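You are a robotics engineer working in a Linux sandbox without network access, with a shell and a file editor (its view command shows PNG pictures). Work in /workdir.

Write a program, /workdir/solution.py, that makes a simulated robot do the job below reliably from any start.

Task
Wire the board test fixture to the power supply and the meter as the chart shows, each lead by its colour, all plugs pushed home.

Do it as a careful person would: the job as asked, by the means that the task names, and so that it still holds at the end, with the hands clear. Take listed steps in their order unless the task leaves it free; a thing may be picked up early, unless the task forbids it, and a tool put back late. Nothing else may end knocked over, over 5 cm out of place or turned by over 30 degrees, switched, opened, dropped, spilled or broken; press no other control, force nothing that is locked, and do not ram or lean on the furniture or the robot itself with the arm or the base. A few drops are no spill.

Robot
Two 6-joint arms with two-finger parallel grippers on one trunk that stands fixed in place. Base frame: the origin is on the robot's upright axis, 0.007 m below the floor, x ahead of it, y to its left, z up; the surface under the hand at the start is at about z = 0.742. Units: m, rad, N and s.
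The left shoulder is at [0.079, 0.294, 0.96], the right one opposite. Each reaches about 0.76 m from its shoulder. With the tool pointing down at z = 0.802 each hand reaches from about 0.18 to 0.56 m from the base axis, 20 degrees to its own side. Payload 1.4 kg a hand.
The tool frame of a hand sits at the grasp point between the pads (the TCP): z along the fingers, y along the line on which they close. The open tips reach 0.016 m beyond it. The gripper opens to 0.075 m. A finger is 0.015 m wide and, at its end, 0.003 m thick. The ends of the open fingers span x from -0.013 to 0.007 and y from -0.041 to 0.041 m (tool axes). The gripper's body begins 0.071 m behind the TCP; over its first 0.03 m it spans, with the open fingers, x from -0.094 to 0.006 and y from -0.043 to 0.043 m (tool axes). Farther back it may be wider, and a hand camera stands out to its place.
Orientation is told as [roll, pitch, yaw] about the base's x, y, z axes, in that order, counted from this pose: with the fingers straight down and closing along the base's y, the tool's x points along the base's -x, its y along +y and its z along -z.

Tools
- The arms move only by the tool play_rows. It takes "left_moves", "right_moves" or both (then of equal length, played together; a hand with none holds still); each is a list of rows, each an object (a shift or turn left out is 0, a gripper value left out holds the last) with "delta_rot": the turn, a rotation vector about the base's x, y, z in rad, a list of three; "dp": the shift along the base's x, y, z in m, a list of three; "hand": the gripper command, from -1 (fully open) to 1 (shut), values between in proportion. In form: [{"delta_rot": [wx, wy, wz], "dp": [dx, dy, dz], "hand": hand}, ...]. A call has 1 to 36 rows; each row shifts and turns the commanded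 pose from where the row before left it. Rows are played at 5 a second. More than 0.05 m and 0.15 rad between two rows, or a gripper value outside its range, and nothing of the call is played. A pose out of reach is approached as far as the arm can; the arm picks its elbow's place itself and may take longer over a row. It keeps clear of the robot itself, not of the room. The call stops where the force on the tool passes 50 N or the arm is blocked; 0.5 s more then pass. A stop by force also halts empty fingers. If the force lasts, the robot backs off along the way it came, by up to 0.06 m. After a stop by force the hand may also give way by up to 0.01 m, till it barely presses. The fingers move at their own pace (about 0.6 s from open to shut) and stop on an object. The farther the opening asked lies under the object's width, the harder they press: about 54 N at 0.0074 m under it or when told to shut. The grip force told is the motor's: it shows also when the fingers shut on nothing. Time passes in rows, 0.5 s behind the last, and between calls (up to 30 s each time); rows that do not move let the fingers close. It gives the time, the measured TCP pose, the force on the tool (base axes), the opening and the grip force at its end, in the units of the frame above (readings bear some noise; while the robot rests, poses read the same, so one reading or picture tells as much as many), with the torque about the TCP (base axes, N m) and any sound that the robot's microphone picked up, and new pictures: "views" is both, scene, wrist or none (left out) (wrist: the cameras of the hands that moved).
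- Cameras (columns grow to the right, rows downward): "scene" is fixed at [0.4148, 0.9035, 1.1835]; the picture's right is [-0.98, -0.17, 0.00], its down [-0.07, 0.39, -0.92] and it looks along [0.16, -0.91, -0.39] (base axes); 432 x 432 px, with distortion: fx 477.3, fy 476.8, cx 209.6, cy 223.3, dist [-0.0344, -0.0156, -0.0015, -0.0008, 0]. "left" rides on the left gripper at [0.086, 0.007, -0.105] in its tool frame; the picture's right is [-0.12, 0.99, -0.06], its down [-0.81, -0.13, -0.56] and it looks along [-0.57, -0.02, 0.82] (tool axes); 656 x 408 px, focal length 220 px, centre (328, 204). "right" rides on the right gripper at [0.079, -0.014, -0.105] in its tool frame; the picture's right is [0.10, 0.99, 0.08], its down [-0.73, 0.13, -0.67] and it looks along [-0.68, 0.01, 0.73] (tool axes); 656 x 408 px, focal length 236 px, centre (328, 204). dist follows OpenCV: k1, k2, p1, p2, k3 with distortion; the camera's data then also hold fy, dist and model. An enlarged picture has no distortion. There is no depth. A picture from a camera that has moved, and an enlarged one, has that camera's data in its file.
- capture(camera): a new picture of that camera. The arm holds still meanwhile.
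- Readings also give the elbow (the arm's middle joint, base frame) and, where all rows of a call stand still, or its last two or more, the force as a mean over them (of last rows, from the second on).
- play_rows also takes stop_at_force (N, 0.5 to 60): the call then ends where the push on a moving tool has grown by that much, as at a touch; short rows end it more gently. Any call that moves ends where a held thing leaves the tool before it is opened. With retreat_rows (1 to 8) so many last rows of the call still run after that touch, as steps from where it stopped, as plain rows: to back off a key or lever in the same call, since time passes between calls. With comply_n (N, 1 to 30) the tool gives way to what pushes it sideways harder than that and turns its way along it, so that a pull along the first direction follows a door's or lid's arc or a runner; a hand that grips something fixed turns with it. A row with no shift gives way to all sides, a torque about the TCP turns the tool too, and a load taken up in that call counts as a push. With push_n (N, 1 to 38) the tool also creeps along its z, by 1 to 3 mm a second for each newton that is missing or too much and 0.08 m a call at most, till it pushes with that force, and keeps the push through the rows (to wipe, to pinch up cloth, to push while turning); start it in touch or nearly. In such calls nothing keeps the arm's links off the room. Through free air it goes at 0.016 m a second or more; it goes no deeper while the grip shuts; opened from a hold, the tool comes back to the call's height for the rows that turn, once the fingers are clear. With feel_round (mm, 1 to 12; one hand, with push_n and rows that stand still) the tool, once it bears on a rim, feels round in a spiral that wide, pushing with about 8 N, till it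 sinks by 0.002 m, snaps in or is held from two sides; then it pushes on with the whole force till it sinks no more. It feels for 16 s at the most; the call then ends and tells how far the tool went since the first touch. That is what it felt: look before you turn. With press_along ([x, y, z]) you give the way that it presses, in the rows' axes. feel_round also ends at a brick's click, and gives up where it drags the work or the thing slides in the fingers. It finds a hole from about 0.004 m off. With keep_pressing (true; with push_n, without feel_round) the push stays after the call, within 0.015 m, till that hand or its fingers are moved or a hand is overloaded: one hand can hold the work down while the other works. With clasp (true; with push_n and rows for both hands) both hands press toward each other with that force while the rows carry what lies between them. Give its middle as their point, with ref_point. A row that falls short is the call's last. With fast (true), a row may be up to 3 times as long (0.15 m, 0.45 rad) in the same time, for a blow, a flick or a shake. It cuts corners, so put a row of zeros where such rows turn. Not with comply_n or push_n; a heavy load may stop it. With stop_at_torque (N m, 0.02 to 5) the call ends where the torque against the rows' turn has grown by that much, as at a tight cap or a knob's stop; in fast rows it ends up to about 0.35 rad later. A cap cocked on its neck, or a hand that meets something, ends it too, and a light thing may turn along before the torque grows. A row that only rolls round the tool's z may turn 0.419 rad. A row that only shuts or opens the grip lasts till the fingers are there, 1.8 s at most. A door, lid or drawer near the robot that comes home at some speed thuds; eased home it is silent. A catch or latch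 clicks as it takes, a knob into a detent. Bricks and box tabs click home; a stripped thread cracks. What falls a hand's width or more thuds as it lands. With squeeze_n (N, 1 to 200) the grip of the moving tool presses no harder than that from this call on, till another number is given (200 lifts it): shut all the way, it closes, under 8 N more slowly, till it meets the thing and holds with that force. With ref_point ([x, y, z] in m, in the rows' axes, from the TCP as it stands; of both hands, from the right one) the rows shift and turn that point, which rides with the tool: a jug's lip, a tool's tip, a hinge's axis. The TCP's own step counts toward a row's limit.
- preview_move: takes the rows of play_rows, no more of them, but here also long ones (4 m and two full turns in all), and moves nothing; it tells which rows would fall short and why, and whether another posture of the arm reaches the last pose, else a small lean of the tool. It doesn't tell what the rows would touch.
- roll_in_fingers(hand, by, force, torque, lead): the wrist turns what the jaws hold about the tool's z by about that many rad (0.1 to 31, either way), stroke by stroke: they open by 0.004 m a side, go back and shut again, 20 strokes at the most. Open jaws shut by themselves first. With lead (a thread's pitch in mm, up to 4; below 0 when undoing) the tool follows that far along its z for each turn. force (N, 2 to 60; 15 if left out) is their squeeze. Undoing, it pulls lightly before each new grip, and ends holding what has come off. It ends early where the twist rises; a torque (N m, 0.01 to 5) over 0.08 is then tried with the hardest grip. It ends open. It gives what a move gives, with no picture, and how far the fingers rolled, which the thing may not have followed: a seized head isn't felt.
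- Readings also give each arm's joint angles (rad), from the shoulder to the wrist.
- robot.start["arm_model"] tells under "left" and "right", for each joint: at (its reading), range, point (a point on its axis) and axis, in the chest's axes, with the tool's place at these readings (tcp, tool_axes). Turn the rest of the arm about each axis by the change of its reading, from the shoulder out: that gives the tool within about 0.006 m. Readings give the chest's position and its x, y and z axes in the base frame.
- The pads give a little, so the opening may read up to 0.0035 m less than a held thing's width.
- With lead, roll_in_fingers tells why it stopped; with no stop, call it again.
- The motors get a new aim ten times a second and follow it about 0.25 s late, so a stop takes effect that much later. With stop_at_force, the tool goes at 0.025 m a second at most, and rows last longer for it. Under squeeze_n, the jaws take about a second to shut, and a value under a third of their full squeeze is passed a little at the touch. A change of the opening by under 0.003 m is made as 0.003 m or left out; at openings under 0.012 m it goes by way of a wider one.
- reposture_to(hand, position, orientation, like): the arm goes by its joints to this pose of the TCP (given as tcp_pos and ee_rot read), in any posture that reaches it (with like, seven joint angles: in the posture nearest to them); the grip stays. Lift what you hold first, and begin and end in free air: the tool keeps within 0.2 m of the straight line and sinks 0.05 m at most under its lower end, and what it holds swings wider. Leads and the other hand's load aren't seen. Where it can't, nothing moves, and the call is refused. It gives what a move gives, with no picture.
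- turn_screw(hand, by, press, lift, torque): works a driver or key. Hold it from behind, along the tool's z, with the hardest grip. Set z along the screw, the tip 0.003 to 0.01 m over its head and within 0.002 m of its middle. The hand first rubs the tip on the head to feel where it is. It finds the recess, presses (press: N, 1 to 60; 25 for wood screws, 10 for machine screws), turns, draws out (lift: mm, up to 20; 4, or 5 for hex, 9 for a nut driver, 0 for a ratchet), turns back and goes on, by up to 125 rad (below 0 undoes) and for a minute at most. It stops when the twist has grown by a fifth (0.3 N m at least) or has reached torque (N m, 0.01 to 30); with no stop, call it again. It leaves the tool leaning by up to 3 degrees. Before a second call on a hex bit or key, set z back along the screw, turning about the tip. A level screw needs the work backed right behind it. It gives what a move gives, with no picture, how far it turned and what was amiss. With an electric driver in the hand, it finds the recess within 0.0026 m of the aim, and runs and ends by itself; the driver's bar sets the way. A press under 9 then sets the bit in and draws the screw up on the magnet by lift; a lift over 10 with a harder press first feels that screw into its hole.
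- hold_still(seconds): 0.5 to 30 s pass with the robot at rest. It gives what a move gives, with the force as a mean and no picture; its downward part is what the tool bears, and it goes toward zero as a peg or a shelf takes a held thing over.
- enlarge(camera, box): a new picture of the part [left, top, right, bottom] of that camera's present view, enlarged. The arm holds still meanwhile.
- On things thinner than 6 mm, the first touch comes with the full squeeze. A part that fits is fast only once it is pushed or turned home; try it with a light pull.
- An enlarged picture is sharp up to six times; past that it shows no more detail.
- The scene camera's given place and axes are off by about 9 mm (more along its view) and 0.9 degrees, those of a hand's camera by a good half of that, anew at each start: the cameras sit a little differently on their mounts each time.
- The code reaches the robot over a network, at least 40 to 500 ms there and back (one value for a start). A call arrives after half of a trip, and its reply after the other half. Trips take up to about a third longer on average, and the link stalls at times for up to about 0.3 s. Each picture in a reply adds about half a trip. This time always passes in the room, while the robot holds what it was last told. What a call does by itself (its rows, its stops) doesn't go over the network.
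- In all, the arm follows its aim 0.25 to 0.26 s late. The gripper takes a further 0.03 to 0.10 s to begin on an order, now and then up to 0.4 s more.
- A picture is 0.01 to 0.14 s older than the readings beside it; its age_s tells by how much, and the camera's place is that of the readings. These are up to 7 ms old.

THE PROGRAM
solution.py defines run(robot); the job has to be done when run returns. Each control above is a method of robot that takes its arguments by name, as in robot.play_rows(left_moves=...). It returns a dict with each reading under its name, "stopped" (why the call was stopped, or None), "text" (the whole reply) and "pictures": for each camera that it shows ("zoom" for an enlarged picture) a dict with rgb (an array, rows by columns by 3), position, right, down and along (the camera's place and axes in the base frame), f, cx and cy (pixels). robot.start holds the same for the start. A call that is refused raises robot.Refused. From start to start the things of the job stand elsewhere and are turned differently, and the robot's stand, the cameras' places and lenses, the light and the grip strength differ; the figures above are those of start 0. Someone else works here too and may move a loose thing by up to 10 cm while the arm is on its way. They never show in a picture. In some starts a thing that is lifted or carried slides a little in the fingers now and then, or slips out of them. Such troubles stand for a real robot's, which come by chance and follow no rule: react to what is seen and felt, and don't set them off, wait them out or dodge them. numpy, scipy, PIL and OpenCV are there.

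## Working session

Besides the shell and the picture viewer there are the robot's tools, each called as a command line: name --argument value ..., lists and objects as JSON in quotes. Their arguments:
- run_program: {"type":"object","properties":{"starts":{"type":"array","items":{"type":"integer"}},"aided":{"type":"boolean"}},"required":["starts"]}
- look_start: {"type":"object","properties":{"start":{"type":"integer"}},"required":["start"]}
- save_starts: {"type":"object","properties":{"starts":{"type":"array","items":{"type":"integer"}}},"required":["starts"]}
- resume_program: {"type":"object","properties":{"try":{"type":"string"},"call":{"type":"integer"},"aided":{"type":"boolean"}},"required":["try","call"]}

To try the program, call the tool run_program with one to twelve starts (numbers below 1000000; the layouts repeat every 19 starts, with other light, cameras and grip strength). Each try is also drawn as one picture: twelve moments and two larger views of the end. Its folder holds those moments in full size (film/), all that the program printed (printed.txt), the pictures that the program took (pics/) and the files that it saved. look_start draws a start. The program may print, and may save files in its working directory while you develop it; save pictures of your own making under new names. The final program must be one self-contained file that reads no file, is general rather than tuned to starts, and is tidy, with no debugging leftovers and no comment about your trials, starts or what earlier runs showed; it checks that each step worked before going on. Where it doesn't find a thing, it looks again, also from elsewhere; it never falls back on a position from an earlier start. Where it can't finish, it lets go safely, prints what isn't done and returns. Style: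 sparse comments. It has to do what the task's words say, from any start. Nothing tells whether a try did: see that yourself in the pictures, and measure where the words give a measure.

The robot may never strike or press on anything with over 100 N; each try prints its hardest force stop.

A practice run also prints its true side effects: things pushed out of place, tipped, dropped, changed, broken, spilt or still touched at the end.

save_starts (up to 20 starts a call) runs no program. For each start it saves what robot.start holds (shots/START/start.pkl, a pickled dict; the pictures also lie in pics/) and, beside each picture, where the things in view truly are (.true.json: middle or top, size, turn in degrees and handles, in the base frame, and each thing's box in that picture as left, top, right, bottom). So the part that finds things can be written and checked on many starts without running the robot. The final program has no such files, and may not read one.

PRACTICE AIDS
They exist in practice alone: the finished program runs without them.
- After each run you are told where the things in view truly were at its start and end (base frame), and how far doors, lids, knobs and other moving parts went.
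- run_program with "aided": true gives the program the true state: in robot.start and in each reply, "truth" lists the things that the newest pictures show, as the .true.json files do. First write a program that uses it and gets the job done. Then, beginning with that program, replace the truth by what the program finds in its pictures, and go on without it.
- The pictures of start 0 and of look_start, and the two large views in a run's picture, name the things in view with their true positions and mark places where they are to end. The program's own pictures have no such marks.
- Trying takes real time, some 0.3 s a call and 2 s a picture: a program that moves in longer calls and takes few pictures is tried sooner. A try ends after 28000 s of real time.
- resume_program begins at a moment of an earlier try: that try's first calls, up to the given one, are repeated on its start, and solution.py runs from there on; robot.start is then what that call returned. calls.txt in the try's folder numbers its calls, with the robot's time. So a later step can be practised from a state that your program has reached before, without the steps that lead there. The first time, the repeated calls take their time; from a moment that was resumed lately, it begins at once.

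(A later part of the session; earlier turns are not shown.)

```bash
cd /workdir && cat src/30_panel.py src/40_arm.py
```

```text
# ---------------------------------------------------------------- instruments

# Width, depth and height of each case and the places of its sockets, in mm at scale 1.
CASES = {
    "supply": ((132, 151, 49.1), {"PLUS": (-40, -46), "MINUS": (0, -46), "USB": (40, -46)}),
    "fixture": ((166, 109, 30), {"PLUS": (-60, -28), "MINUS": (-20, -28), "CHARGE": (20, -28), "PROBE": (60, -28)}),
    "meter": ((94, 156, 41.4), {"VOLTS": (-22, -48), "AMPS": (22, -48)}),
}
SLOTS = {"USB": (2.45, 6.2), "CHARGE": (1.7, 4.5)}
DOT = 0.2 * MM
ART = np.array([[DOT, 0, -431.5 * DOT], [0, -DOT, 399.5 * DOT], [0, 0, 1]])


def word_dots(box, code):
    rows, columns = (box[3] - box[2]) * 5, (box[1] - box[0]) * 5
    bits = np.unpackbits(np.frombuffer(zlib.decompress(base64.b64decode(code)), np.uint8))
    return np.bitwise_xor.accumulate(bits[:rows * columns].reshape(rows, columns), axis=0)


class Panel:
    """The top face of an instrument: its print, its sockets and where it stands."""

    def __init__(self, name):
        self.name = name
        self.size = np.array(CASES[name][0]) * MM
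        self.sockets = {label: np.array([x, y, 0]) * MM for label, (x, y) in CASES[name][1].items()}
        self.place = None
        self.patches = []
        art = np.zeros((800, 864), np.float32)
        x, y = np.meshgrid((np.arange(864) - 431.5) / 5, (399.5 - np.arange(800)) / 5)
        for label, (sx, sy) in CASES[name][1].items():
            r = np.hypot(x - sx, y - sy)
            if label == "MINUS":
                art += (r < 3.1) & (r > 2.3)
                self.patches.append((sx - 6, sx + 6, sy - 6, sy + 6))
                continue
            hole = r < 2.2
            if label in SLOTS:
                hole = (abs(x - sx) < SLOTS[label][0] + 0.2) & (abs(y - sy) < SLOTS[label][1] + 0.2)
            art += 0.85 * ((r < 10.08) & ~hole)
            self.patches.append((sx - 14, sx + 14, sy - 12.5, sy + 14))
        for (x0, x1, y0, y1), code in PRINT[name].values():
            art[400 - 5 * y1:400 - 5 * y0, 432 + 5 * x0:432 + 5 * x1] = word_dots((x0, x1, y0, y1), code)
            cuts = np.linspace(x0, x1, round((x1 - x0) / 19) + 1)
            self.patches += [(a, b, y0, y1) for a, b in zip(cuts, cuts[1:])]
        self.patches = np.array([[(a, c), (b, c), (b, d), (a, d)] for a, b, c, d in self.patches]) * MM
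        self.arts = [cv2.resize(art, None, fx=0.5 ** k, fy=0.5 ** k, interpolation=cv2.INTER_AREA) for k in range(4)]

    def frame(self, bench, place=None):
        """Panel to world, with the scale in it."""
        x, y, yaw = self.place if place is None else place
        return pose(rz(yaw) * bench.scale, [x, y, bench.z + self.size[2] * bench.scale])

    def draw(self, H, size):
        """The print as a camera would see it through the homography H."""
        middle = self.patches.mean(axis=(0, 1))
        ends = cv2.perspectiveTransform(np.array([[middle, middle + [DOT, 0], middle + [0, DOT]]]), H)[0]
        per_dot = np.linalg.norm(ends[1:] - ends[0], axis=1).max()
        over = 3 if per_dot < 0.8 else 2
        level = int(np.clip(np.floor(-np.log2(per_dot * over)), 0, 3))
        k = 2 ** level
        coarse = np.array([[k, 0, (k - 1) / 2], [0, k, (k - 1) / 2], [0, 0, 1]])
        fine = np.array([[over, 0, (over - 1) / 2], [0, over, (over - 1) / 2], [0, 0, 1]])
        big = cv2.warpPerspective(self.arts[level], fine @ H @ ART @ coarse, (size[0] * over, size[1] * over))
        return blur(cv2.resize(big, size, interpolation=cv2.INTER_AREA), 0.8)

    def scores(self, view, frame, reach):
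        """For each patch of print in view: its middle, its expected pixel and its match at each shift."""
        corners = apply(frame, np.dstack([self.patches, np.zeros(self.patches.shape[:2])]))
        uv = view.project(corners)
        areas = np.array([cv2.contourArea(np.float32(np.clip(quad, -1e4, 1e4))) for quad in uv])
        seen = np.flatnonzero(view.shows(corners, -reach // 3).all(axis=1) & (areas > 40))
        if len(seen) == 0 or view.T[2, 3] < frame[2, 3] + 5 * MM:
            return []
        low = np.floor(uv[seen].min(axis=(0, 1))).astype(int) - 2
        size = np.ceil(uv[seen].max(axis=(0, 1))).astype(int) + 3 - low
        model = self.draw(np.array([[1, 0, -low[0]], [0, 1, -low[1]], [0, 0, 1]]) @ view.homography(frame), tuple(size))
        pad = 2 * reach + 4
        grey = cv2.copyMakeBorder(blur(view.grey, 0.5), pad, pad, pad, pad, cv2.BORDER_REFLECT)
        found = []
        for i in seen:
            (x0, y0), (x1, y1) = np.floor(uv[i].min(axis=0)).astype(int), np.ceil(uv[i].max(axis=0)).astype(int) + 1
            mask = np.zeros((y1 - y0, x1 - x0), np.float32)
            cv2.fillConvexPoly(mask, np.int32(np.round(uv[i] - [x0, y0])), 1.0)
            patch = model[y0 - low[1]:y1 - low[1], x0 - low[0]:x1 - low[0]]
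            n = mask.sum()
            patch = (patch - (patch * mask).sum() / n) * mask
            area = grey[y0 + pad - reach:y1 + pad + reach, x0 + pad - reach:x1 + pad + reach]
            area = area - area.mean()
            dot, total, squares = (cv2.matchTemplate(a, b, cv2.TM_CCORR)
                                   for a, b in ((area, patch), (area, mask), (area * area, mask)))
            spread = np.sqrt(np.maximum(squares - total ** 2 / n, 16 * n))
            middle = np.r_[self.patches[i].mean(axis=0), 0]
            found.append((middle, view.project(apply(frame, middle)), dot / (spread * np.linalg.norm(patch) + 1e-6)))
        return found

    def match(self, view, frame, reach, least=0.75):
        """Points of the panel and the pixels at which the picture shows them."""
        found = self.scores(view, frame, reach)
        points, pixels = [], []
        if found:
            play = max(2, reach // 5)
            kernel = np.ones((2 * play + 1, 2 * play + 1))
            votes = sum(cv2.dilate(np.maximum(s - 0.5, 0) ** 2, kernel) for _, _, s in found)
            x, y = cv2.minMaxLoc(blur(votes, play / 2))[3]
            x0, y0 = max(x - play - 2, 0), max(y - play - 2, 0)
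            for middle, expected, s in found:
                score, at = summit(s[y0:y + play + 3, x0:x + play + 3])
                if score > least:
                    points.append(middle)
                    pixels.append(expected + at + [x0, y0] - reach)
        return np.reshape(points, (-1, 3)), np.reshape(pixels, (-1, 2))


def resect(view, points, pixels, prior, shift, twist):
    """The camera's pose from known points, held near the prior by so many m and rad."""
    noise = 0.12 * np.sqrt(view.f / 240)
    spread = np.repeat([shift, twist], 3)

    def errors(d):
        e = (view.project(points, nudged(prior, d * spread)) - pixels) / noise
        size = np.linalg.norm(e, axis=1, keepdims=True)
        return np.r_[(e / (1 + (size / 2) ** 2) ** 0.3).ravel(), d]

    d = least_squares(errors, gap(prior, view.T) / spread, max_nfev=25).x
    T = nudged(prior, d * spread)
    return T, np.linalg.norm(view.project(points, T) - pixels, axis=1) < 5 * noise


def track(view, panel, frame, slack):
    """Matches of a panel's print in a view whose pose may be off by the slack, in m at the panel."""
    prior = view.T
    distance = max(np.linalg.norm(frame[:3, 3] - prior[:3, 3]), 0.1)
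    reach = int(np.clip(slack * view.f / distance, 5, 70))
    try:
        for reach, least in ((reach, 0.62), (max(reach // 4, 4), 0.7), (3, 0.8)):
            points, pixels = panel.match(view, frame, reach, least)
            if len(points) < 3:
                return points[:0], pixels[:0]
            view.T, good = resect(view, apply(frame, points), pixels, prior, slack / 2, slack * 2)
    finally:
        view.T = prior
    if good.sum() < 3:
        good[:] = False
    return points[good], pixels[good]
# ---------------------------------------------------------------- arms

UPPER_ARM, FOREARM, WRIST, ELBOW_BEND = 0.264, 0.25227, 0.074, 0.2403
WRIST_TO_TCP = np.array([0.044, 0.0, 0.1663])
# What may be wrong with the readings: joint zeros, sag under gravity, camera mount, shoulder mount.
ERROR_MEAN = np.r_[0, 0, 5, 25, 0, 0, 0.8, 0, 12, 14, [0] * 6, 10, 0, 0, 0, -15, 0] * 1e-3
ERROR_SPREAD = np.r_[15, 15, 15, 35, 35, 35, 1, 2, 4, 4, 4, 4, 4, 6, 6, 6, 12, 12, 10, 15, 15, 8] * 1e-3


def turns(axis, angles):
    """Rotation matrices about one base axis."""
    c, s = np.cos(angles), np.sin(angles)
    R = np.zeros(np.shape(angles) + (3, 3))
    i, j = (axis + 1) % 3, (axis + 2) % 3
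    R[..., axis, axis], R[..., i, i], R[..., j, j], R[..., i, j], R[..., j, i] = 1, c, c, -s, s
    return R


class Arm:
    """One arm's kinematics: as its motors tell it, and as calibrated by its camera."""

    def __init__(self, side, start):
        self.side = side
        self.sign = 1 if side == "right" else -1
        model = start["arm_model"][side]
        self.limits = np.delete(model["range"], 2, axis=0)
        self.shoulder = np.r_[model["point"][0][:2], round(start["chest position"][2], 3)]
        self.errors = ERROR_MEAN.copy()
        self.update(start)
        self.aim = self.read
        self.lens = View(start["pictures"][side])
        self.mount = inverse(self.read) @ self.lens.read

    def update(self, reply):
        R = Rotation.from_euler("xyz", reply[self.side + "_ee_rot"]).as_matrix() @ DOWN
        self.read = pose(R, reply[self.side + "_tcp_pos"])
        self.q = self.joints(self.read)
        self.opening = reply[self.side + "_gripper_width"]
        self.force = np.array(reply.get(self.side + "_mean force", reply[self.side + "_wrist_force"]))

    def chain(self, q):
        """Shoulder, elbow, wrist joint and wrist centre, and the tool's pose, for any array of postures."""
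        q = np.moveaxis(np.asarray(q, float), -1, 0)
        pitches = np.stack([q[1], q[1] + q[2] - ELBOW_BEND, q[1] + q[2] + q[3]], axis=-1)
        out = turns(2, self.sign * q[0])
        links = np.sin(pitches)[..., None] * out[..., None, :, 0] + np.cos(pitches)[..., None] * UP
        links = np.concatenate([0.02 * out[..., None, :, 0], links * [[UPPER_ARM], [FOREARM], [WRIST]]], axis=-2)
        points = self.shoulder + np.cumsum(links, axis=-2)
        T = np.zeros(q.shape[1:] + (4, 4))
        T[..., :3, :3] = (out @ turns(1, pitches[..., 2]) @ turns(0, self.sign * (q[4] - np.pi / 2))
                          @ turns(2, self.sign * q[5]))
        T[..., :3, 3] = points[..., 3, :] + T[..., :3, :3] @ WRIST_TO_TCP
        T[..., 3, 3] = 1
        return points, T

    def joints(self, T):
        """The posture for any array of poses as read; NaN where out of reach."""
        w = T[..., :3, 3] - T[..., :3, :3] @ WRIST_TO_TCP - self.shoulder
        swing = np.arctan2(w[..., 1], w[..., 0])
        M = turns(2, -swing) @ T[..., :3, :3]
        pitch = np.arctan2(M[..., 0, 2], M[..., 2, 2]) % (2 * np.pi)
        r = np.hypot(w[..., 0], w[..., 1]) - 0.02 - WRIST * np.sin(pitch)
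        z = w[..., 2] - WRIST * np.cos(pitch)
        k = (r * r + z * z - UPPER_ARM ** 2 - FOREARM ** 2) / (2 * UPPER_ARM * FOREARM)
        bend = np.arccos(np.where(abs(k) < 1, k, np.nan))
        lift = np.arctan2(r, z) - np.arctan2(FOREARM * np.sin(bend), UPPER_ARM + FOREARM * k)
        return np.stack([self.sign * swing, lift, bend + ELBOW_BEND, pitch - lift - bend - ELBOW_BEND,
                         np.pi / 2 - self.sign * np.arcsin(np.clip(M[..., 1, 2], -1, 1)),
                         self.sign * np.arctan2(M[..., 1, 0], M[..., 1, 1])], axis=-1)

    def ease(self, q):
        """How far postures are from a joint's limit or a stretched elbow, in rad."""
        room = np.minimum(q - self.limits[:, 0], self.limits[:, 1] - q).min(axis=-1)
        return np.nan_to_num(np.minimum(room, q[..., 2] - ELBOW_BEND - 0.3), nan=-1)

    def true_tool(self, q, errors=None):
        e = self.errors if errors is None else errors
        q = np.asarray(q, float)
        pitch, side = q[..., 1] + q[..., 2] + q[..., 3], q[..., 4] - np.pi / 2
        wrist = (0.94 + 0.62 * np.cos(side)) * np.sin(pitch)
        elbow = wrist + 5.4 * np.sin(q[..., 1] + q[..., 2] - ELBOW_BEND)
        loads = np.stack([elbow + 8.8 * np.sin(q[..., 1]), elbow, wrist, 0.62 * np.sin(side) * np.cos(pitch)], axis=-1)
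        q = q + e[:6]
        q[..., 1:5] += e[6:10] * loads
        middle = np.array([0.3, 0.0, 0.8])
        return nudged(pose(p=middle), e[16:22]) @ pose(p=-middle) @ self.chain(q)[1]

    def true_mount(self, errors=None):
        return nudged(self.mount, (self.errors if errors is None else errors)[10:16])

    def true_camera(self, q, errors=None):
        return self.true_tool(q, errors) @ self.true_mount(errors)

    def solve(self, T):
        """The postures that truly put the tool at these poses."""
        read = T
        for _ in range(4):
            read = read @ np.linalg.inv(self.true_tool(np.nan_to_num(self.joints(read)))) @ T
        q = self.joints(read)
        miss = abs(self.true_tool(np.nan_to_num(q)) - T).max(axis=(-1, -2))
        return np.where(miss[..., None] < 0.002, q, np.nan)

    @property
    def tool(self):
        return self.true_tool(self.q)
```

```bash
cd /workdir && cat src/50_bench.py src/60_rig.py dev/dbg.py; cat mon.py lay.py; head -c 1500 src/15_prints.py
```

```text
# ---------------------------------------------------------------- the bench

class Bench:
    """The table's height, the instruments on it, and the sightings that also calibrate the arms."""

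    def __init__(self, arms):
        self.arms = arms
        self.z, self.scale = 0.735, 1.015
        self.panels = {name: Panel(name) for name in CASES}
        self.sightings = []

    def frame(self, name):
        return self.panels[name].frame(self)

    def placed(self):
        return [panel for panel in self.panels.values() if panel.place is not None]

    def search(self, view, panel):
        """Where a view shows a panel, whichever way it is turned; None if it does not."""
        dot = 1.5 * MM
        z = self.z + panel.size[2] * self.scale
        reach = 2.0 * (view.T[2, 3] - z)
        plane = pose(np.eye(3) * dot, np.r_[view.T[:2, 3] - reach, z])
        flat, valid = view.flatten(np.log(view.grey + 20), plane, (int(2 * reach / dot),) * 2)
        x, y, w, h = cv2.boundingRect(np.uint8(valid))
        if min(w, h) < 150:
            return None
        flat = (blur(flat, 1.0) - blur(flat, 5))[y:y + h, x:x + w]
        flat = flat / np.sqrt(blur(flat ** 2, 8) + 0.01) * valid[y:y + h, x:x + w]
        guesses = []
        for yaw in np.arange(-200, 20, 5) * DEG:
            H = rz(yaw) * self.scale / dot
            H[:, 2] = 70, 70, 1
            model = panel.draw(H, (141, 141))
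            scores = cv2.filter2D(flat, -1, blur(model, 1.0) - blur(model, 5), borderType=cv2.BORDER_CONSTANT)
            for _ in range(2):
                _, score, _, at = cv2.minMaxLoc(scores)
                guesses.append((score, np.r_[apply(plane, [at[0] + x, at[1] + y, 0])[:2], yaw]))
                cv2.circle(scores, at, 15, 0, -1)
        guesses = [place for _, place in sorted(guesses, key=lambda guess: -guess[0])[:4]]
        counts = [len(track(view, panel, panel.frame(self, place), 0.012)[0]) for place in guesses]
        return guesses[np.argmax(counts)] if max(counts) >= 0.65 * len(panel.patches) else None

    def sight(self, view, slack):
        """The print of every placed panel that the view shows, as name: (points, pixels)."""
        seen = {panel.name: track(view, panel, panel.frame(self), slack) for panel in self.placed()}
        return {name: match for name, match in seen.items() if len(match[0]) >= 5}

    def points_of(self, seen, frames):
        return np.vstack([apply(frames[name], points) for name, (points, _) in seen.items()])

    def whitener(self, view, points):
        """Weights for a view's pixel errors that allow for the play in the arm's joints."""
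        at = view.project(points)
        play = [nudged(view.T, d) for d in np.diag(np.repeat([0.4 * MM, 0.0015], 3))]
        play += [view.T @ inverse(view.arm.true_camera(view.q)) @ view.arm.true_camera(view.q + d)
                 for d in np.diag([0.003, 0, 0, 0.002, 0.002, 0.003])]
        J = np.array([(view.project(points, T) - at).ravel() for T in play])
        return np.linalg.inv(np.linalg.cholesky(J.T @ J + np.eye(at.size) * 0.15 ** 2 * view.f / 240))

    def adjust(self):
        """Fit the arms' errors, the table's height, the scale and the instruments' places to all sightings."""
        panels = self.placed()
        sightings = [(view, seen) for view, seen in self.sightings if seen]
        frames = {panel.name: panel.frame(self) for panel in panels}
        weights = [self.whitener(view, self.points_of(seen, frames)) for view, seen in sightings]
        pixels = [np.vstack([uv for _, uv in seen.values()]) for _, seen in sightings]
        postures = np.array([view.q for view, _ in sightings])
        places = np.ravel([panel.place for panel in panels])
        mean = np.r_[ERROR_MEAN, ERROR_MEAN, 0.735, 1.015, places]
        spread = np.r_[ERROR_SPREAD, ERROR_SPREAD, 0.015, 0.03, [0.05, 0.05, 0.2] * len(panels)]

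        def misfits(z):
            x = mean + z * spread
            self.z, self.scale = x[44:46]
            for i, arm in enumerate(self.arms):
                arm.errors = x[22 * i:22 * i + 22]
            for i, panel in enumerate(panels):
                panel.place = x[46 + 3 * i:49 + 3 * i]
                frames[panel.name] = panel.frame(self)
            cameras = {arm: arm.true_camera(postures) for arm in self.arms}
            return [weights[i] @ (view.project(self.points_of(seen, frames), cameras[view.arm][i]) - pixels[i]).ravel()
                    for i, (view, seen) in enumerate(sightings)]

        def errors(z):
            return np.concatenate([e / (1 + np.mean(e ** 2) / 3) ** 0.3 for e in misfits(z)] + [z])

        now = np.r_[self.arms[0].errors, self.arms[1].errors, self.z, self.scale, places]
        left = misfits(least_squares(errors, (now - mean) / spread, max_nfev=12, ftol=1e-4).x)
        for view, _ in self.sightings:
            view.T = view.arm.true_camera(view.q)
        return np.array([np.sqrt(np.mean(e ** 2)) for e in left])
# ---------------------------------------------------------------- the robot

class Rig:
    """Moves and pictures, with the commanded poses kept track of."""

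    def __init__(self, robot):
        self.robot = robot
        self.arms = [Arm(side, robot.start) for side in ("left", "right")]
        self.bench = Bench(self.arms)
        self.reply = robot.start

    def other(self, arm):
        return self.arms[arm is self.arms[0]]

    def note(self, reply):
        self.reply = reply
        for arm in self.arms:
            arm.update(reply)

    def play(self, paths, grips=None, **options):
        """Run the arms through lists of postures. False if the robot stopped or fell short."""
        count = max(len(path) for path in paths.values())
        for first in range(0, count, 36):
            moves = {}
            for arm, path in paths.items():
                rows = moves[arm.side + "_moves"] = []
                for i in range(first, min(first + 36, count)):
                    T = arm.chain(path[min(i, len(path) - 1)])[1]
                    step = gap(arm.aim, T).round(7)
                    rows.append({"dp": step[:3].tolist(), "delta_rot": step[3:].tolist()})
                    arm.aim = T
                if grips and arm in grips:
                    rows[0]["hand"] = float(np.clip(1 - 2 * grips[arm] / 0.075, -1, 1))
            self.note(self.robot.play_rows(**moves, **options))
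            if self.reply["stopped"] or "short" in self.reply["text"]:
                print("cut short:", self.reply["stopped"], [l for l in self.reply["text"].split("\n") if "short" in l])
                for arm in paths:
                    arm.aim = arm.read
                return False
        return True

    def steps(self, arm, postures, pace=1.0):
        """Rows through the postures from the commanded one, eased in and out."""
        knots = np.array([arm.joints(arm.aim)] + list(postures))
        fine = np.vstack([np.linspace(a, b, 12, endpoint=False) for a, b in zip(knots, knots[1:])] + [knots[-1:]])
        T = arm.chain(fine)[1]
        shift = np.linalg.norm(np.diff(T[:, :3, 3], axis=0), axis=1)
        twist = np.linalg.norm(np.diff(T[:, :3, :3], axis=0), axis=(1, 2)) / np.sqrt(2)
        swing = abs(np.diff(fine, axis=0)).max(axis=1)
        way = np.r_[0, np.cumsum(np.max([shift / 0.042, twist / 0.135, swing / 0.2], axis=0) / pace + 1e-9)]
        count = int(np.ceil(way[-1])) + (way[-1] > 0.5)
        speeds = np.ones(count)
        speeds[[0, -1]] = 0.5
        marks = np.cumsum(speeds) / speeds.sum() * way[-1]
        return list(np.array([np.interp(marks, way, joint) for joint in fine.T]).T)

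    def look(self, arm, at=None, zoom=1.0):
        """A picture from an arm's camera, enlarged about a point if one is given."""
        if at is None:
            picture = self.robot.capture(camera=arm.side)["pictures"][arm.side]
        else:
            half = arm.lens.size / zoom / 2
            middle = np.clip(arm.lens.project(at, arm.true_camera(arm.q)), half, arm.lens.size - half)
            box = [int(round(edge)) for edge in np.r_[middle - half, middle + half]]
            picture = self.robot.enlarge(camera=arm.side, box=box)["pictures"]["zoom"]
        view = View(picture)
        view.arm, view.opening = arm, arm.opening
        view.q = arm.joints(view.read @ inverse(arm.mount))
        view.T = arm.true_camera(view.q)
        return view
from sol import *
import pickle, time
np.set_printoptions(precision=4, suppress=True, linewidth=200)
class Spy:
    def __init__(s, robot):
        s.r = robot; s.start = robot.start; s.Refused = robot.Refused; s.n = 0; s.truth = robot.start.get('truth')
    def __getattr__(s, name):
        def f(**k):
            s.n += 1; r = getattr(s.r, name)(**k)
            if r.get('truth'): s.truth = r['truth']
            x = [l for l in r['text'].split('\n') if not l.startswith(('t:', 'left_', 'right_', 'chest', 'head', 'taken', 'left joints', 'right joints')) and 'times; it has' not in l]
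            if x: print('   #', s.n, x)
            return r
        return f
def thing(T, name, i=0): return [t for t in T if name in t['name']][i]
def tool_at(p, yaw=0, tilt=0, lean=0): return pose(rz(yaw * DEG) @ ry(-tilt * DEG) @ rx(lean * DEG) @ DOWN, p)
def go(rig, arm, *Ts, pace=1.0, grip=None, **k):
    qs = [arm.solve(T) for T in Ts]
    assert min(arm.ease(q) for q in qs) > 0.0, (qs, [T[:3, 3] for T in Ts])
    return rig.play({arm: rig.steps(arm, qs, pace)}, None if grip is None else {arm: grip}, **k)
def grip(rig, arm, w, n=2, **k): return rig.play({arm: [arm.joints(arm.aim)] * n}, {arm: w}, **k)
def quick_survey(rig):
    b = rig.bench; t0 = time.time()
    for a in rig.arms: go(rig, a, tool_at([0.3, -a.sign * 0.14, 0.95], a.sign * 15))
    for a in rig.arms:
        v = rig.look(a)
        for p in b.panels.values():
            if p.place is None: p.place = b.search(v, p)
        b.sightings.append((v, {}))
    b.sightings = [(v, b.sight(v, 0.04)) for v, _ in b.sightings]
    print([p.place for p in b.panels.values()], b.adjust(), time.time() - t0)
    c = b.panels['fixture'].place
    rng = np.random.default_rng(1)
    for a in rig.arms:
        o = rig.other(a); go(rig, o, tool_at([0.27, -o.sign * 0.36, 0.96])); k = 0
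        while k < 9:
            T = tool_at([c[0] + rng.uniform(-.06, .06), c[1] + a.sign * rng.uniform(-.18, .05), rng.uniform(.85, .93)], a.sign * rng.uniform(-40, 90), rng.uniform(-10, 45), rng.uniform(-25, 25))
            q = a.solve(T)
            if a.ease(q) < 0.05 or a.chain(q)[0][3, 0] < 0.22: continue
            k += 1; go(rig, a, T); v = rig.look(a); b.sightings.append((v, b.sight(v, 0.025)))
            if k in (3, 9): e = b.adjust()
    print(e.round(1), b.z, b.scale, [p.place for p in b.panels.values()], time.time() - t0)
    for a in rig.arms: print((a.errors * 1000).round(1))
    go(rig, a, tool_at([0.27, -a.sign * 0.36, 0.96]))
def save_rig(rig, extra=None):
    r = rig.robot; rig.robot = None; sg = rig.bench.sightings; rig.bench.sightings = []; P = rig.bench.panels
    rig.bench.panels = {n: p.place for n, p in P.items()}
    pickle.dump((rig, extra), open(f'rig{r.n}.pkl', 'wb')); rig.robot = r; rig.bench.sightings = sg; rig.bench.panels = P; print('saved at', r.n)
def load_rig(robot, run, n):
    rig, extra = pickle.load(open(f'/workdir/runs/{run}/rig{n}.pkl', 'rb'))
    if robot: rig.robot = Spy(robot); rig.robot.n = n
    for k, place in rig.bench.panels.items(): rig.bench.panels[k] = Panel(k); rig.bench.panels[k].place = place
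    return rig, extra
def truth_map(rig, T):
    A = np.array([thing(T, n)['centre'][:2] for n in CASES]); B = np.array([rig.bench.panels[n].place[:2] for n in CASES])
    a = (A - A.mean(0)) @ [1, 1j]; b = (B - B.mean(0)) @ [1, 1j]; R = rz(np.angle((b * a.conj()).sum()))
    return pose(R, np.r_[B.mean(0), rig.bench.z] - R @ np.r_[A.mean(0), thing(T, 'fixture')['foot_top_z'][0]])
SH = np.array([5.5, 14, -11, 8, -5.5, 8]) * 1e-3
def fine(rig, a, T, pace=1.0, **k):
    q = a.solve(T); assert a.ease(q) > 0.03, q
    q = q - getattr(a, 'bias', 0)
    rig.play({a: rig.steps(a, [q], pace) + [q + SH * s * (-1) ** i for i, s in enumerate(np.linspace(2.0, 0.8, 7))] + [q]}, **k)
    a.bias = 0.6 * getattr(a, 'bias', a.q - q) + 0.4 * (a.q - q)
def plug_truth(rig, a, name):
    rig.robot.capture(camera=a.side)
    t = min([t for t in rig.robot.truth if name in t['name']], key=lambda t: np.linalg.norm(apply(rig.W, t['centre']) - a.tool[:3, 3]))
    print('  n', rig.robot.n, 'plug', t['centre'], 'in tool', (apply(inverse(a.tool) @ rig.W, t['centre']) * 1000).round(1), 'yaw', t['yaw'], 'tilt', t['tilt'], 'tool tilt', round(np.arccos(-a.tool[2, 2]) / DEG, 1), 'w', a.opening, 'F', a.force, rig.reply[a.side + '_grip_force'])
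    return t
def line(rig, a, T, pace=1.0, grip=None, **k):
    A = a.true_tool(a.joints(a.aim)); g = gap(A, T)
    return go(rig, a, *[nudged(A, g * s) for s in np.linspace(0, 1, 9)[1:]], pace=pace, grip=grip, **k)
#!/usr/bin/env python3
import sys,cv2,numpy as np,os
# mon.py out cols scale flip files...
out,cols,sc,flip=sys.argv[1],int(sys.argv[2]),float(sys.argv[3]),int(sys.argv[4])
ims=[]
for f in sys.argv[5:]:
    im=cv2.imread(f)
    if im is None: continue
    if flip and im.shape[1]!=im.shape[0]: im=im[::-1,::-1].copy()
    im=cv2.resize(im,None,fx=sc,fy=sc,interpolation=cv2.INTER_AREA if sc<1 else cv2.INTER_CUBIC)
    cv2.putText(im,os.path.basename(f)[:-4],(4,14),0,0.5,(0,255,255),1)
    ims.append(im)
H=max(i.shape[0] for i in ims);W=max(i.shape[1] for i in ims)
ims=[cv2.copyMakeBorder(i,0,H-i.shape[0],0,W-i.shape[1],0) for i in ims]
while len(ims)%cols: ims.append(ims[0]*0)
cv2.imwrite('/workdir/v/'+out+'.png',np.vstack([np.hstack(ims[i:i+cols]) for i in range(0,len(ims),cols)]))
import json,sys,glob,pickle,numpy as np
def things(s):
    out={}
    for c in ['scene','left','right']:
        for t in json.load(open(f'shots/{s}/pics/000_{c}.true.json'))['things']:
            out[(t['name'],tuple(t['centre']))]=t
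    return list(out.values())
if __name__=='__main__':
  for s in range(19):
    d=pickle.load(open(f'shots/{s}/start.pkl','rb'))
    print('---',s,d['left_tcp_pos'],d['right_tcp_pos'],d['chest position'],d['arm_model']['left']['point'][0], d['pictures']['left']['f'],d['pictures']['right']['f'])
    T=things(s)
    print('  '+' | '.join(f"{t['name'].split()[-1][:3]} {t['centre'][0]:.3f},{t['centre'][1]:.3f} y{t['yaw']:.0f} {t['size']} z{t['foot_top_z']}" for t in T if t['name'].startswith('b') and 'black' not in t['name']))
    print('  '+' | '.join(f"{t['name'][0]} {t['centre'][0]:.3f},{t['centre'][1]:.3f} y{t['yaw']:.0f} t{t['tilt']}" for t in sorted(T,key=lambda t:t['name']) if 'plug' in t['name']))
PRINT = {
    "fixture": {
        "PLUS": ((-78, -43, -52, -41),
            "eNrNVDFywyAQXCSPRKGxKV1kbOUHKl14xnpKnuAyna/Ms3gKT8gLROAQCiDazEQFHKuD29tFAv7r01ur0X676EoQbn75WAGfkGcXacJw"
            "xgmXkH5ct5EfPtCGVZMc6CCxR2UVHUtUrmczarNcPAwnCpPxpynsG9NiDdQhFJA5B1mT4N3U0HvSaHzmqoQRjWwVx2VuIPiMy0P67pLl"
            "RLat2VNwDdy4ZoeZUnTwM3uXot1e82MudnSNIppywHYe5XQD+y5rsF1znnnf2pd52MSxTTMqxajoe6sI3vRfpQXKqa5k1RuZa+06FBhn"
            "Ga9IMExg8goO0Fva1S5uMALUL6kqTcOMqSS1Oh9v9C86Cyr8Dt+IQ6cUFeyihk/ngiNv1jBe1DfvL7GW1qn5Wpii/rs/ww8QaTL2"),
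        "MINUS": ((-39, -2, -52, -41),
            "eNrdVEFOwzAQHDem8QHBHjmgNogPcOwJwk/6jHLCVT9mlY/kCZG49FAV1l7bcZI+AGGpijpZz8zOrgL8//PAP3UBPt0aG+AVJ+CM+rtn"
            "GBYt0fa5Q2MPwB6PWHq4CTcbkzgIXBkgmIKaECvDUQXsqxYTI5QgE6niqc9lVebXyrbzbrSWmzTRZKSZAJG9K6xkTXs9q/S+TVKC3obH"
            "i/y7yRLKReEt83mJcEFjNaIcEurFXzOStD7x7DtrsphDohy6WkrnlGJKfXRSSJM27+WmGiYgZ1eiWROVTRlK8uPYXJR0o1FR3gzxs7ua"
            "6vtxMsYh5tmEPdwKq6XUpla8qbzLs534cKDqYMsG/bZWMJp33bsyunRi4jNv5yJgBm7mJLwhGbzdR+rWB7Hxg9gCb/YJX9Vd3WN94rHz"
            "qvWVk+BXOYkfNldf/tQ34RcJ8TKQ"),
        "CHARGE": ((1, 39, -52, -41),
            "eNrtUztyhDAMfTKeXReZ2F1SZBafIMMJiI/CMVI6Va7FUcgNKCl2cOQPXsi2KVfDYEnW5/EkgIf8o3werLMvyvMFPbSnK9qwgH4mCnyC"
            "xhMkHFSMecMrhhyucJJJsdEgv/kdpOGDkmFUdEQRh6bWVVVPNp0SFDxoFdBh4qwx1/OpllKyFJK4pXJNp2xBw8hiwyElCLxsQY0vsFDR"
            "5tSEXsnDbZKPJX9shkxhPtLnuqJ0N5+0HoGx6nAIlbv3vdg7Dy1MXVMMU/AHL3aelkliZLXmeeYyfa3wXj8vUlyilCFZRxLJ+YOg5ba0"
     
```

```bash
cd /workdir && cat dev/e2.py dev/e3.py; cat runs/009_start10/printed.txt | tail -30; python3 lay.py | head -60; ls runs/008_start10 runs/009_start10
```

```text
def run(robot):
    spy=Spy(robot); rig=Rig(spy); quick_survey(rig); save_rig(rig,'rig.pkl'); print('call',spy.n)
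    L,R=rig.arms; rng=np.random.default_rng(0)
    H=np.array([5.5,14,11,8,5.5,8])*1e-3
    T0=tool_at([0.33,-0.08,0.86],20,25)
    def err(a,q): return (a.read[:3,3]-a.chain(q)[1][:3,3])*1000
    for mode in('none','d1','d2','d3','kick'):
        E=[];Q=[]
        for i in range(6):
            q=R.solve(shifted(T0,rng.uniform(-.004,.004,3)))
            path=rig.steps(R,[q])
            if mode=='d1': path+=[q+H*[1,1,-1,1,-1,1]*a*(-1)**k for k,a in enumerate(np.linspace(2.5,0.6,12))]+[q]
            if mode=='d2': path+=[q+H*[1,1,-1,1,-1,1]*a*(-1)**k for k,a in enumerate(np.linspace(1.6,0.6,8)) for _ in range(2)]+[q]
            if mode=='d3': path+=[q+H*[1,1,-1,1,-1,1]*a*(-1)**k for k,a in enumerate(np.linspace(2.0,0.8,7))]+[q]
            rig.play({R:path})
            if mode=='kick':
                for j in range(2):
                    e=q-R.q; rig.play({R:[q-bias+H*np.sign(e)*(abs(e)>0.0015)]*3+[q-bias]})
            E.append(err(R,q)); Q.append(R.q-q)
        if mode=='d2': bias=np.mean(Q,0)
        print(mode,np.mean(E,0).round(2),np.std(E,0).round(2),(np.mean(Q,0)*1000).round(1),(np.std(Q,0)*1000).round(1))
    log=[]
    grip(rig,R,0.011)
    for yaw in(0,-50,40):
        go(rig,R,tool_at([0.33,-0.08,0.88],yaw,0))
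        go(rig,L,tool_at([0.33,0.08,0.99],-90,75))
        for z,at in((1.6,[0.33,-0.08,0.95]),(6,R.tool[:3,3])):
            v=rig.look(L,at,z); log.append((v.rgb,v.K,v.T,R.tool,R.true_mount()))
    for a in(L,R):
        for w in(0.075,0.0):
            grip(rig,a,w); v=rig.look(a,apply(a.tool,[0,0,.01]),3); log.append((v.rgb,v.K,v.T,a.true_tool(v.q),a.opening))
    pickle.dump(log,open('log.pkl','wb'))
G=pose(p=[-0.001,0,-0.011])
def run(robot):
    rig,T0=load_rig(robot,'008_start10',59)
    L,R=rig.arms; z=rig.bench.z
    p=np.array([0.45,-0.44,z+0.05])
    line(rig,R,tool_at([.33,-.42,z+.05],0,0)@G)
    line(rig,R,tool_at(p,0,49)@G); plug_truth(rig,R,'yellow plug')
    for h in np.arange(0.012,0.05,0.003):
        go(rig,R,tool_at(p-[0,0,h],0,49)@G); print(h,(apply(R.tool,[0.001,0,.011])[2]-z)*1000,R.force)
        if R.force[2]>4: break
    plug_truth(rig,R,'yellow plug'); rig.look(R,apply(R.tool,[.01,0,.02]),4)
    grip(rig,R,0,4,squeeze_n=4); plug_truth(rig,R,'yellow plug')
    for k in range(1,7):
        go(rig,R,tool_at(p-[0.007*k,0,h+0.001*k],0,49)@G); plug_truth(rig,R,'yellow plug')
    grip(rig,R,0,4,squeeze_n=200)
    line(rig,R,tool_at(p+[0,0,.05],0,25)@G); plug_truth(rig,R,'yellow plug'); rig.look(R,apply(R.tool,[.01,0,.02]),4); save_rig(rig,T0)
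  n 62 plug [0.446, -0.44, 0.775] in tool [ 2.5  2.1 14.2] yaw 90.0 tilt 11 tool tilt 48.8 w 0.0099 F [ 0.2 -0.3  1.4] 57.0
0.012 41.555093461450475 [-0.9 -0.2  1.6]
0.015 37.59553770423385 [0.6 0.5 1.2]
0.018 33.47452250626659 [-0.2  0.2  1. ]
0.020999999999999998 30.136555100237384 [-0.9  0.6  0.8]
0.023999999999999997 28.795140708882784 [0.2 0.5 2.5]
0.026999999999999996 28.61139101921517 [-0.8  0.5  4.1]
  n 69 plug [0.447, -0.441, 0.75] in tool [ 2.6  1.8 14.6] yaw 90.0 tilt 11 tool tilt 49.3 w 0.0099 F [-0.8  0.5  4.1] 57.3
  n 72 plug [0.448, -0.441, 0.75] in tool [ 2.6  1.5 15. ] yaw 90.0 tilt 10 tool tilt 49.6 w 0.0106 F [-0.3   0.08  1.87] 6.9
  n 74 plug [0.445, -0.442, 0.75] in tool [ 2.6  1.2 14.9] yaw 90.0 tilt 10 tool tilt 50.4 w 0.0106 F [1.4 0.5 1.3] 6.9
  n 76 plug [0.441, -0.442, 0.751] in tool [ 2.2  1.3 14. ] yaw 90.0 tilt 9 tool tilt 51.1 w 0.0109 F [1.7 0.3 0.2] 6.8
  n 78 plug [0.437, -0.442, 0.751] in tool [ 1.7  2.  14.2] yaw 90.0 tilt 7 tool tilt 51.7 w 0.0109 F [ 3.7 -0.7  0.5] 6.6
  n 80 plug [0.432, -0.443, 0.751] in tool [ 1.3  1.8 14.3] yaw 90.0 tilt 6 tool tilt 52.1 w 0.0109 F [ 2.4 -0.2  0.2] 6.6
  n 82 plug [0.427, -0.443, 0.751] in tool [ 0.7  1.9 14.8] yaw 90.0 tilt 3 tool tilt 52.4 w 0.0109 F [ 3.2 -0.4  0.7] 6.9
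  n 84 plug [0.422, -0.444, 0.751] in tool [ 0.1  1.4 15.1] yaw 90.0 tilt 1 tool tilt 52.6 w 0.0109 F [2.4 0.2 0.3] 7.0
  n 87 plug [0.441, -0.442, 0.822] in tool [ 3.3 -0.4 15.5] yaw 90.0 tilt 27 tool tilt 25.8 w 0.0099 F [-3.5  1.9 -0.8] 57.0
saved at 88
--- 0 [0.3338, 0.2074, 0.9664] [0.3073, -0.1319, 0.9679] [0.0001, 0.0, 0.9599] [0.06, 0.3, -0.0409] 219.8 235.6
  met 0.517,-0.150 y-102 [0.097, 0.161, 0.047] z[0.742, 0.789] | sup 0.573,0.218 y-86 [0.136, 0.156, 0.055] z[0.742, 0.797] | fix 0.526,0.024 y-93 [0.171, 0.113, 0.037] z[0.742, 0.779]
  b 0.448,0.303 y111 t90 | b 0.430,0.343 y114 t90 | r 0.450,0.423 y48 t89 | r 0.470,0.460 y56 t90 | w 0.505,-0.279 y151 t90 | w 0.488,-0.270 y141 t102 | y 0.497,-0.435 y131 t90 | y 0.473,-0.411 y155 t90
--- 1 [0.2601, 0.0778, 1.0074] [0.3766, -0.1972, 0.9535] [0.0001, 0.0001, 0.9599] [0.06, 0.3, -0.0409] 227.4 219.9
  met 0.412,-0.238 y-100 [0.093, 0.154, 0.045] z[0.729, 0.773] | fix 0.349,-0.057 y-96 [0.164, 0.108, 0.035] z[0.729, 0.764] | sup 0.390,0.120 y-88 [0.131, 0.149, 0.052] z[0.729, 0.781]
  b 0.376,0.256 y73 t90 | b 0.389,0.298 y73 t90 | r 0.500,0.317 y109 t84 | r 0.542,0.320 y116 t90 | w 0.280,-0.309 y111 t90 | w 0.265,-0.267 y111 t90 | y 0.267,-0.430 y63 t90 | y 0.316,-0.329 y66 t90
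--- 2 [0.2668, 0.0528, 1.0024] [0.3203, -0.2297, 0.975] [-0.0001, 0.0002, 0.9599] [0.06, 0.3, -0.0409] 223.7 262.4
  met 0.318,-0.261 y-101 [0.097, 0.159, 0.046] z[0.727, 0.773] | fix 0.365,-0.070 y-84 [0.17, 0.112, 0.037] z[0.727, 0.764] | sup 0.397,0.119 y-88 [0.135, 0.155, 0.054] z[0.727, 0.781]
  b 0.266,0.138 y70 t85 | b 0.258,0.202 y84 t90 | r 0.332,0.239 y61 t90 | r 0.235,0.278 y90 t90 | w 0.482,-0.283 y59 t90 | w 0.468,-0.224 y100 t90 | y 0.354,-0.442 y129 t90 | y 0.318,-0.463 y81 t90
--- 3 [0.3479, 0.1856, 0.9662] [0.3054, -0.1349, 0.9665] [-0.0001, -0.0001, 0.9601] [0.06, 0.3, -0.0409] 249.8 218.7
  sup 0.543,0.182 y-88 [0.133, 0.152, 0.053] z[0.741, 0.794] | met 0.537,-0.180 y-83 [0.095, 0.157, 0.046] z[0.741, 0.786] | fix 0.513,-0.011 y-97 [0.167, 0.11, 0.036] z[0.741, 0.777]
  b 0.527,0.280 y87 t90 | b 0.597,0.339 y110 t90 | r 0.377,0.301 y69 t90 | r 0.393,0.342 y69 t90 | w 0.371,-0.329 y119 t90 | w 0.351,-0.290 y119 t90 | y 0.498,-0.437 y157 t90 | y 0.443,-0.360 y126 t90
--- 4 [0.3053, 0.1328, 0.9596] [0.3074, -0.1266, 0.96] [0.0, -0.0, 0.96] [0.06, 0.3, -0.0409] 264.2 251.6
  met 0.358,-0.146 y-99 [0.097, 0.16, 0.046] z[0.734, 0.78] | fix 0.334,0.027 y-95 [0.17, 0.112, 0.037] z[0.734, 0.771] | sup 0.398,0.208 y-99 [0.136, 0.155, 0.054] z[0.734, 0.788]
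  b 0.380,0.392 y86 t89 | b 0.413,0.377 y76 t90 | r 0.239,0.429 y100 t86 | r 0.287,0.454 y63 t90 | w 0.281,-0.284 y83 t90 | w 0.287,-0.240 y83 t90 | y 0.417,-0.333 y86 t90 | y 0.412,-0.310 y96 t90
--- 5 [0.3597, 0.1618, 0.9534] [0.3075, -0.1275, 0.9531] [-0.0, -0.0, 0.96] [0.06, 0.3, -0.0409] 267.4 268.5
  sup 0.351,0.189 y-95 [0.134, 0.153, 0.054] z[0.728, 0.781] | met 0.335,-0.142 y-94 [0.096, 0.158, 0.046] z[0.728, 0.774] | fix 0.321,0.009 y-92 [0.168, 0.111, 0.036] z[0.728, 0.764]
  b 0.398,0.292 y76 t90 | b 0.392,0.348 y79 t90 | r 0.447,0.414 y45 t90 | r 0.392,0.448 y103 t90 | w 0.218,-0.291 y51 t90 | w 0.310,-0.210 y64 t90 | y 0.496,-0.320 y132 t90 | y 0.456,-0.238 y139 t90
--- 6 [0.3221, 0.0792, 0.954] [0.3067, -0.1265, 0.9781] [0.0001, 0.0, 0.9599] [0.06, 0.3, -0.0409] 232.0 233.6
  sup 0.379,0.127 y-91 [0.135, 0.154, 0.054] z[0.727, 0.781] | fix 0.339,-0.053 y-88 [0.17, 0.112, 0.037] z[0.727, 0.763] | met 0.363,-0.208 y-82 [0.096, 0.159, 0.046] z[0.727, 0.773]
  b 0.213,0.267 y32 t90 | b 0.246,0.252 y61 t90 | r 0.237,0.325 y94 t90 | r 0.239,0.348 y88 t90 | w 0.202,-0.381 y120 t90 | w 0.262,-0.318 y114 t90 | y 0.276,-0.385 y31 t90 | y 0.373,-0.338 y72 t90
--- 7 [0.379, 0.2009, 0.9546] [0.307, -0.1283, 0.9807] [-0.0001, -0.0001, 0.96] [0.06, 0.3, -0.0409] 244.4 231.4
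  sup 0.432,0.206 y-95 [0.137, 0.156, 0.055] z[0.729, 0.783] | met 0.377,-0.167 y-102 [0.098, 0.161, 0.047] z[0.729, 0.776] | fix 0.373,0.007 y-94 [0.172, 0.113, 0.037] z[0.729, 0.766]
  b 0.469,0.334 y105 t90 | b 0.485,0.380 y151 t90 | r 0.303,0.292 y113 t90 | r 0.249,0.352 y140 t90 | w 0.431,-0.347 y84 t90 | w 0.475,-0.252 y71 t90 | y 0.470,-0.406 y75 t90 | y 0.426,-0.373 y49 t90
--- 8 [0.2897, 0.1645, 1.0145] [0.318, -0.1032, 0.9568] [0.0, 0.0002, 0.96] [0.06, 0.3, -0.0409] 221.1 230.0
  fix 0.489,0.013 y-72 [0.168, 0.111, 0.036] z[0.732, 0.768] | met 0.547,-0.149 y-85 [0.095, 0.157, 0.046] z[0.732, 0.778] | sup 0.500,0.202 y-79 [0.133, 0.153, 0.053] z[0.732, 0.785]
  b 0.460,0.403 y111 t90 | b 0.391,0.418 y83 t89 | r 0.334,0.277 y99 t90 | r 0.336,0.354 y119 t90 | w 0.467,-0.319 y80 t90 | w 0.484,-0.283 y77 t90 | y 0.491,-0.368 y89 t90 | y 0.526,-0.402 y92 t90
--- 9 [0.2636, 0.0809, 0.993] [0.2945, -0.1555, 1.0119] [0.0003, 0.0, 0.96] [0.06, 0.3, -0.0409] 263.6 238.5
  fix 0.494,-0.018 y-92 [0.168, 0.111, 0.036] z[0.739, 0.776] | met 0.574,-0.181 y-96 [0.095, 0.157, 0.046] z[0.739, 0.785] | sup 0.558,0.178 y-104 [0.133, 0.152, 0.053] z[0.739, 0.793]
  b 0.431,0.195 y140 t90 | b 0.408,0.217 y120 t90 | r 0.394,0.343 y94 t90 | r 0.389,0.385 y116 t90 | w 0.543,-0.296 y83 t90 | w 0.587,-0.283 y107 t90 | y 0.327,-0.361 y96 t90 | y 0.327,-0.329 y89 t90
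--- 10 [0.3507, 0.1804, 0.9519] [0.3139, -0.1086, 0.9513] [0.0001, -0.0001, 0.9601] [0.06, 0.3, -0.0409] 230.1 219.3
  sup 0.316,0.198 y-91 [0.14, 0.16, 0.056] z[0.725, 0.781] | met 0.291,-0.160 y-86 [0.1, 0.165, 0.048] z[0.725, 0.773] | fix 0.333,0.011 y-95 [0.176, 0.116, 0.038] z[0.725, 0.763]
  b 0.354,0.314 y79 t90 | b 0.284,0.366 y97 t90 | r 0.215,0.410 y125 t90 | w 0.304,-0.310 y77 t90 | w 0.315,-0.269 y70 t90 | y 0.292,-0.400 y87 t90 | y 0.294,-0.356 y87 t90
--- 11 [0.2739, -0.0099, 0.9537] [0.2837, -0.3554, 1.0052] [-0.0001, -0.0, 0.9599] [0.06, 0.3, -0.0409] 226.1 248.7
  fix 0.210,-0.325 y-129 [0.163, 0.108, 0.035] z[0.727, 0.762] | sup 0.382,-0.227 y-164 [0.13, 0.149, 0.052] z[0.727, 0.779] | met 0.122,-0.478 y-145 [0.093, 0.153, 0.045] z[0.727, 0.771]
  b 0.499,-0.224 y78 t90 | b 0.554,-0.185 y20 t90 | r 0.421,-0.039 y64 t90 | r 0.502,0.019 y81 t90
--- 12 [0.3453, 0.191, 0.9511] [0.2569, -0.0889, 1.0025] [-0.0, -0.0002, 0.9601] [0.06, 0.3, -0.0409] 232.9 257.3
  sup 0.418,0.197 y-89 [0.139, 0.159, 0.056] z[0.725, 0.781] | met 0.386,-0.163 y-87 [0.099, 0.164, 0.048] z[0.725, 0.773] | fix 0.400,-0.001 y-89 [0.175, 0.115, 0.038] z[0.725, 0.763]
  b 0.501,0.275 y99 t90 | b 0.494,0.367 y112 t90 | r 0.213,0.272 y85 t90 | r 0.273,0.374 y80 t90 | w 0.395,-0.374 y127 t90 | w 0.364,-0.292 y107 t90 | y 0.473,-0.454 y91 t90 | y 0.513,-0.404 y100 t90
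--- 13 [0.3123, 0.1134, 0.952] [0.3076, -0.1257, 0.9514] [0.0, 0.0002, 0.96] [0.06, 0.3, -0.0409] 224.2 217.4
  sup 0.340,0.161 y-90 [0.133, 0.152, 0.053] z[0.726, 0.779] | met 0.379,-0.195 y-83 [0.095, 0.156, 0.045] z[0.726, 0.772] | fix 0.338,-0.025 y-86 [0.167, 0.11, 0.036] z[0.726, 0.762]
  b 0.276,0.253 y102 t90 | b 0.249,0.314 y77 t90 | r 0.342,0.389 y26 t90 | r 0.246,0.443 y72 t90 | w 0.242,-0.361 y52 t90 | w 0.243,-0.311 y83 t90 | y 0.394,-0.433 y122 t90 | y 0.381,-0.344 y112 t88
--- 14 [0.2609, 0.4665, 0.9658] [0.305, -0.1308, 0.9663] [-0.0, 0.0001, 0.9599] [0.06, 0.3, -0.0409] 244.0 255.9
  fix 0.529,0.001 y-79 [0.164, 0.108, 0.035] z[0.742, 0.778] | met 0.583,-0.169 y-63 [0.093, 0.154, 0.045] z[0.742, 0.787] | sup 0.535,0.189 y-92 [0.13, 0.149, 0.052] z[0.742, 0.794]
  b 0.457,0.284 y61 t89 | b 0.510,0.283 y156 t88 | r 0.482,0.375 y65 t90 | r 0.500,0.415 y65 t90 | w 0.397,-0.281 y45 t90 | w 0.462,-0.225 y102 t90 | y 0.549,-0.419 y26 t90 | y 0.507,-0.462 y110 t86
--- 15 [0.2951, 0.1557, 1.0167] [0.3154, -0.112, 0.9681] [0.0001, -0.0001, 0.96] [0.06, 0.3, -0.0409] 244.6 235.6
  met 0.506,-0.179 y-80 [0.093, 0.154, 0.045] z[0.743, 0.788] | fix 0.512,0.004 y-81 [0.164, 0.108, 0.035] z[0.743, 0.779] | sup 0.575,0.190 y-83 [0.131, 0.149, 0.052] z[0.743, 0.795]
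  b 0.405,0.167 y109 t90 | b 0.383,0.249 y65 t90 | r 0.533,0.373 y122 t90 | r 0.522,0.462 y83 t90 | w 0.376,-0.333 y96 t90 | w 0.395,-0.283 y92 t90 | y 0.580,-0.378 y72 t90 | y 0.572,-0.341 y86 t90
--- 16 [0.3118, 0.5433, 0.9523] [0.2597, -0.086, 1.0011] [0.0001, -0.0, 0.9599] [0.06, 0.3, -0.0409] 251.0 222.6
  met 0.392,-0.142 y-88 [0.094, 0.155, 0.045] z[0.726, 0.771] | fix 0.346,0.024 y-93 [0.166, 0.109, 0.036] z[0.726, 0.762] | sup 0.353,0.220 y-100 [0.132, 0.151, 0.053] z[0.726, 0.779]
  b 0.488,0.313 y41 t90 | b 0.506,0.319 y55 t90 | r 0.427,0.403 y55 t90 | r 0.425,0.489 y55 t90 | w 0.227,-0.318 y96 t90 | w 0.248,-0.246 y53 t90 | y 0.365,-0.387 y86 t90 | y 0.384,-0.372 y94 t90
--- 17 [0.3476, 0.1897, 0.9555] [0.3201, -0.0947, 0.9554] [0.0001, -0.0, 0.96] [0.06, 0.3, -0.0409] 257.9 243.1
  met 0.333,-0.117 y-84 [0.099, 0.164, 0.048] z[0.729, 0.777] | sup 0.378,0.252 y-90 [0.139, 0.159, 0.056] z[0.729, 0.785] | fix 0.311,0.052 y-89 [0.175, 0.115, 0.038] z[0.729, 0.767]
  b 0.423,0.361 y76 t90 | b 0.445,0.429 y58 t90 | w 0.209,-0.216 y57 t90 | y 0.384,-0.368 y83 t87 | y 0.418,-0.349 y29 t90
--- 18 [0.3058, 0.1342, 0.953] [0.3114, -0.1195, 0.9535] [0.0001, -0.0, 0.9602] [0.06, 0.3, -0.0409] 247.7 253.0
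  met 0.363,-0.164 y-97 [0.096, 0.158, 0.046] z[0.727, 0.773] | sup 0.374,0.203 y-80 [0.134, 0.154, 0.054] z[0.727, 0.781] | fix 0.385,0.013 y-76 [0.169, 0.111, 0.036] z[0.727, 0.764]
  b 0.250,0.252 y125 t90 | b 0.230,0.394 y58 t90 | r 0.279,0.407 y61 t90 | r 0.312,0.427 y96 t90 | w 0.315,-0.373 y95 t90 | w 0.360,-0.314 y128 t90 | y 0.407,-0.443 y102 t90 | y 0.361,-0.409 y103 t90
runs/008_start10:
calls.txt
film
film.png
pics
printed.txt
rig43.pkl
rig59.pkl
rig70.pkl
rig88.pkl
solution.py

runs/009_start10:
calls.txt
film
film.png
pics
printed.txt
rig88.pkl
solution.py
```

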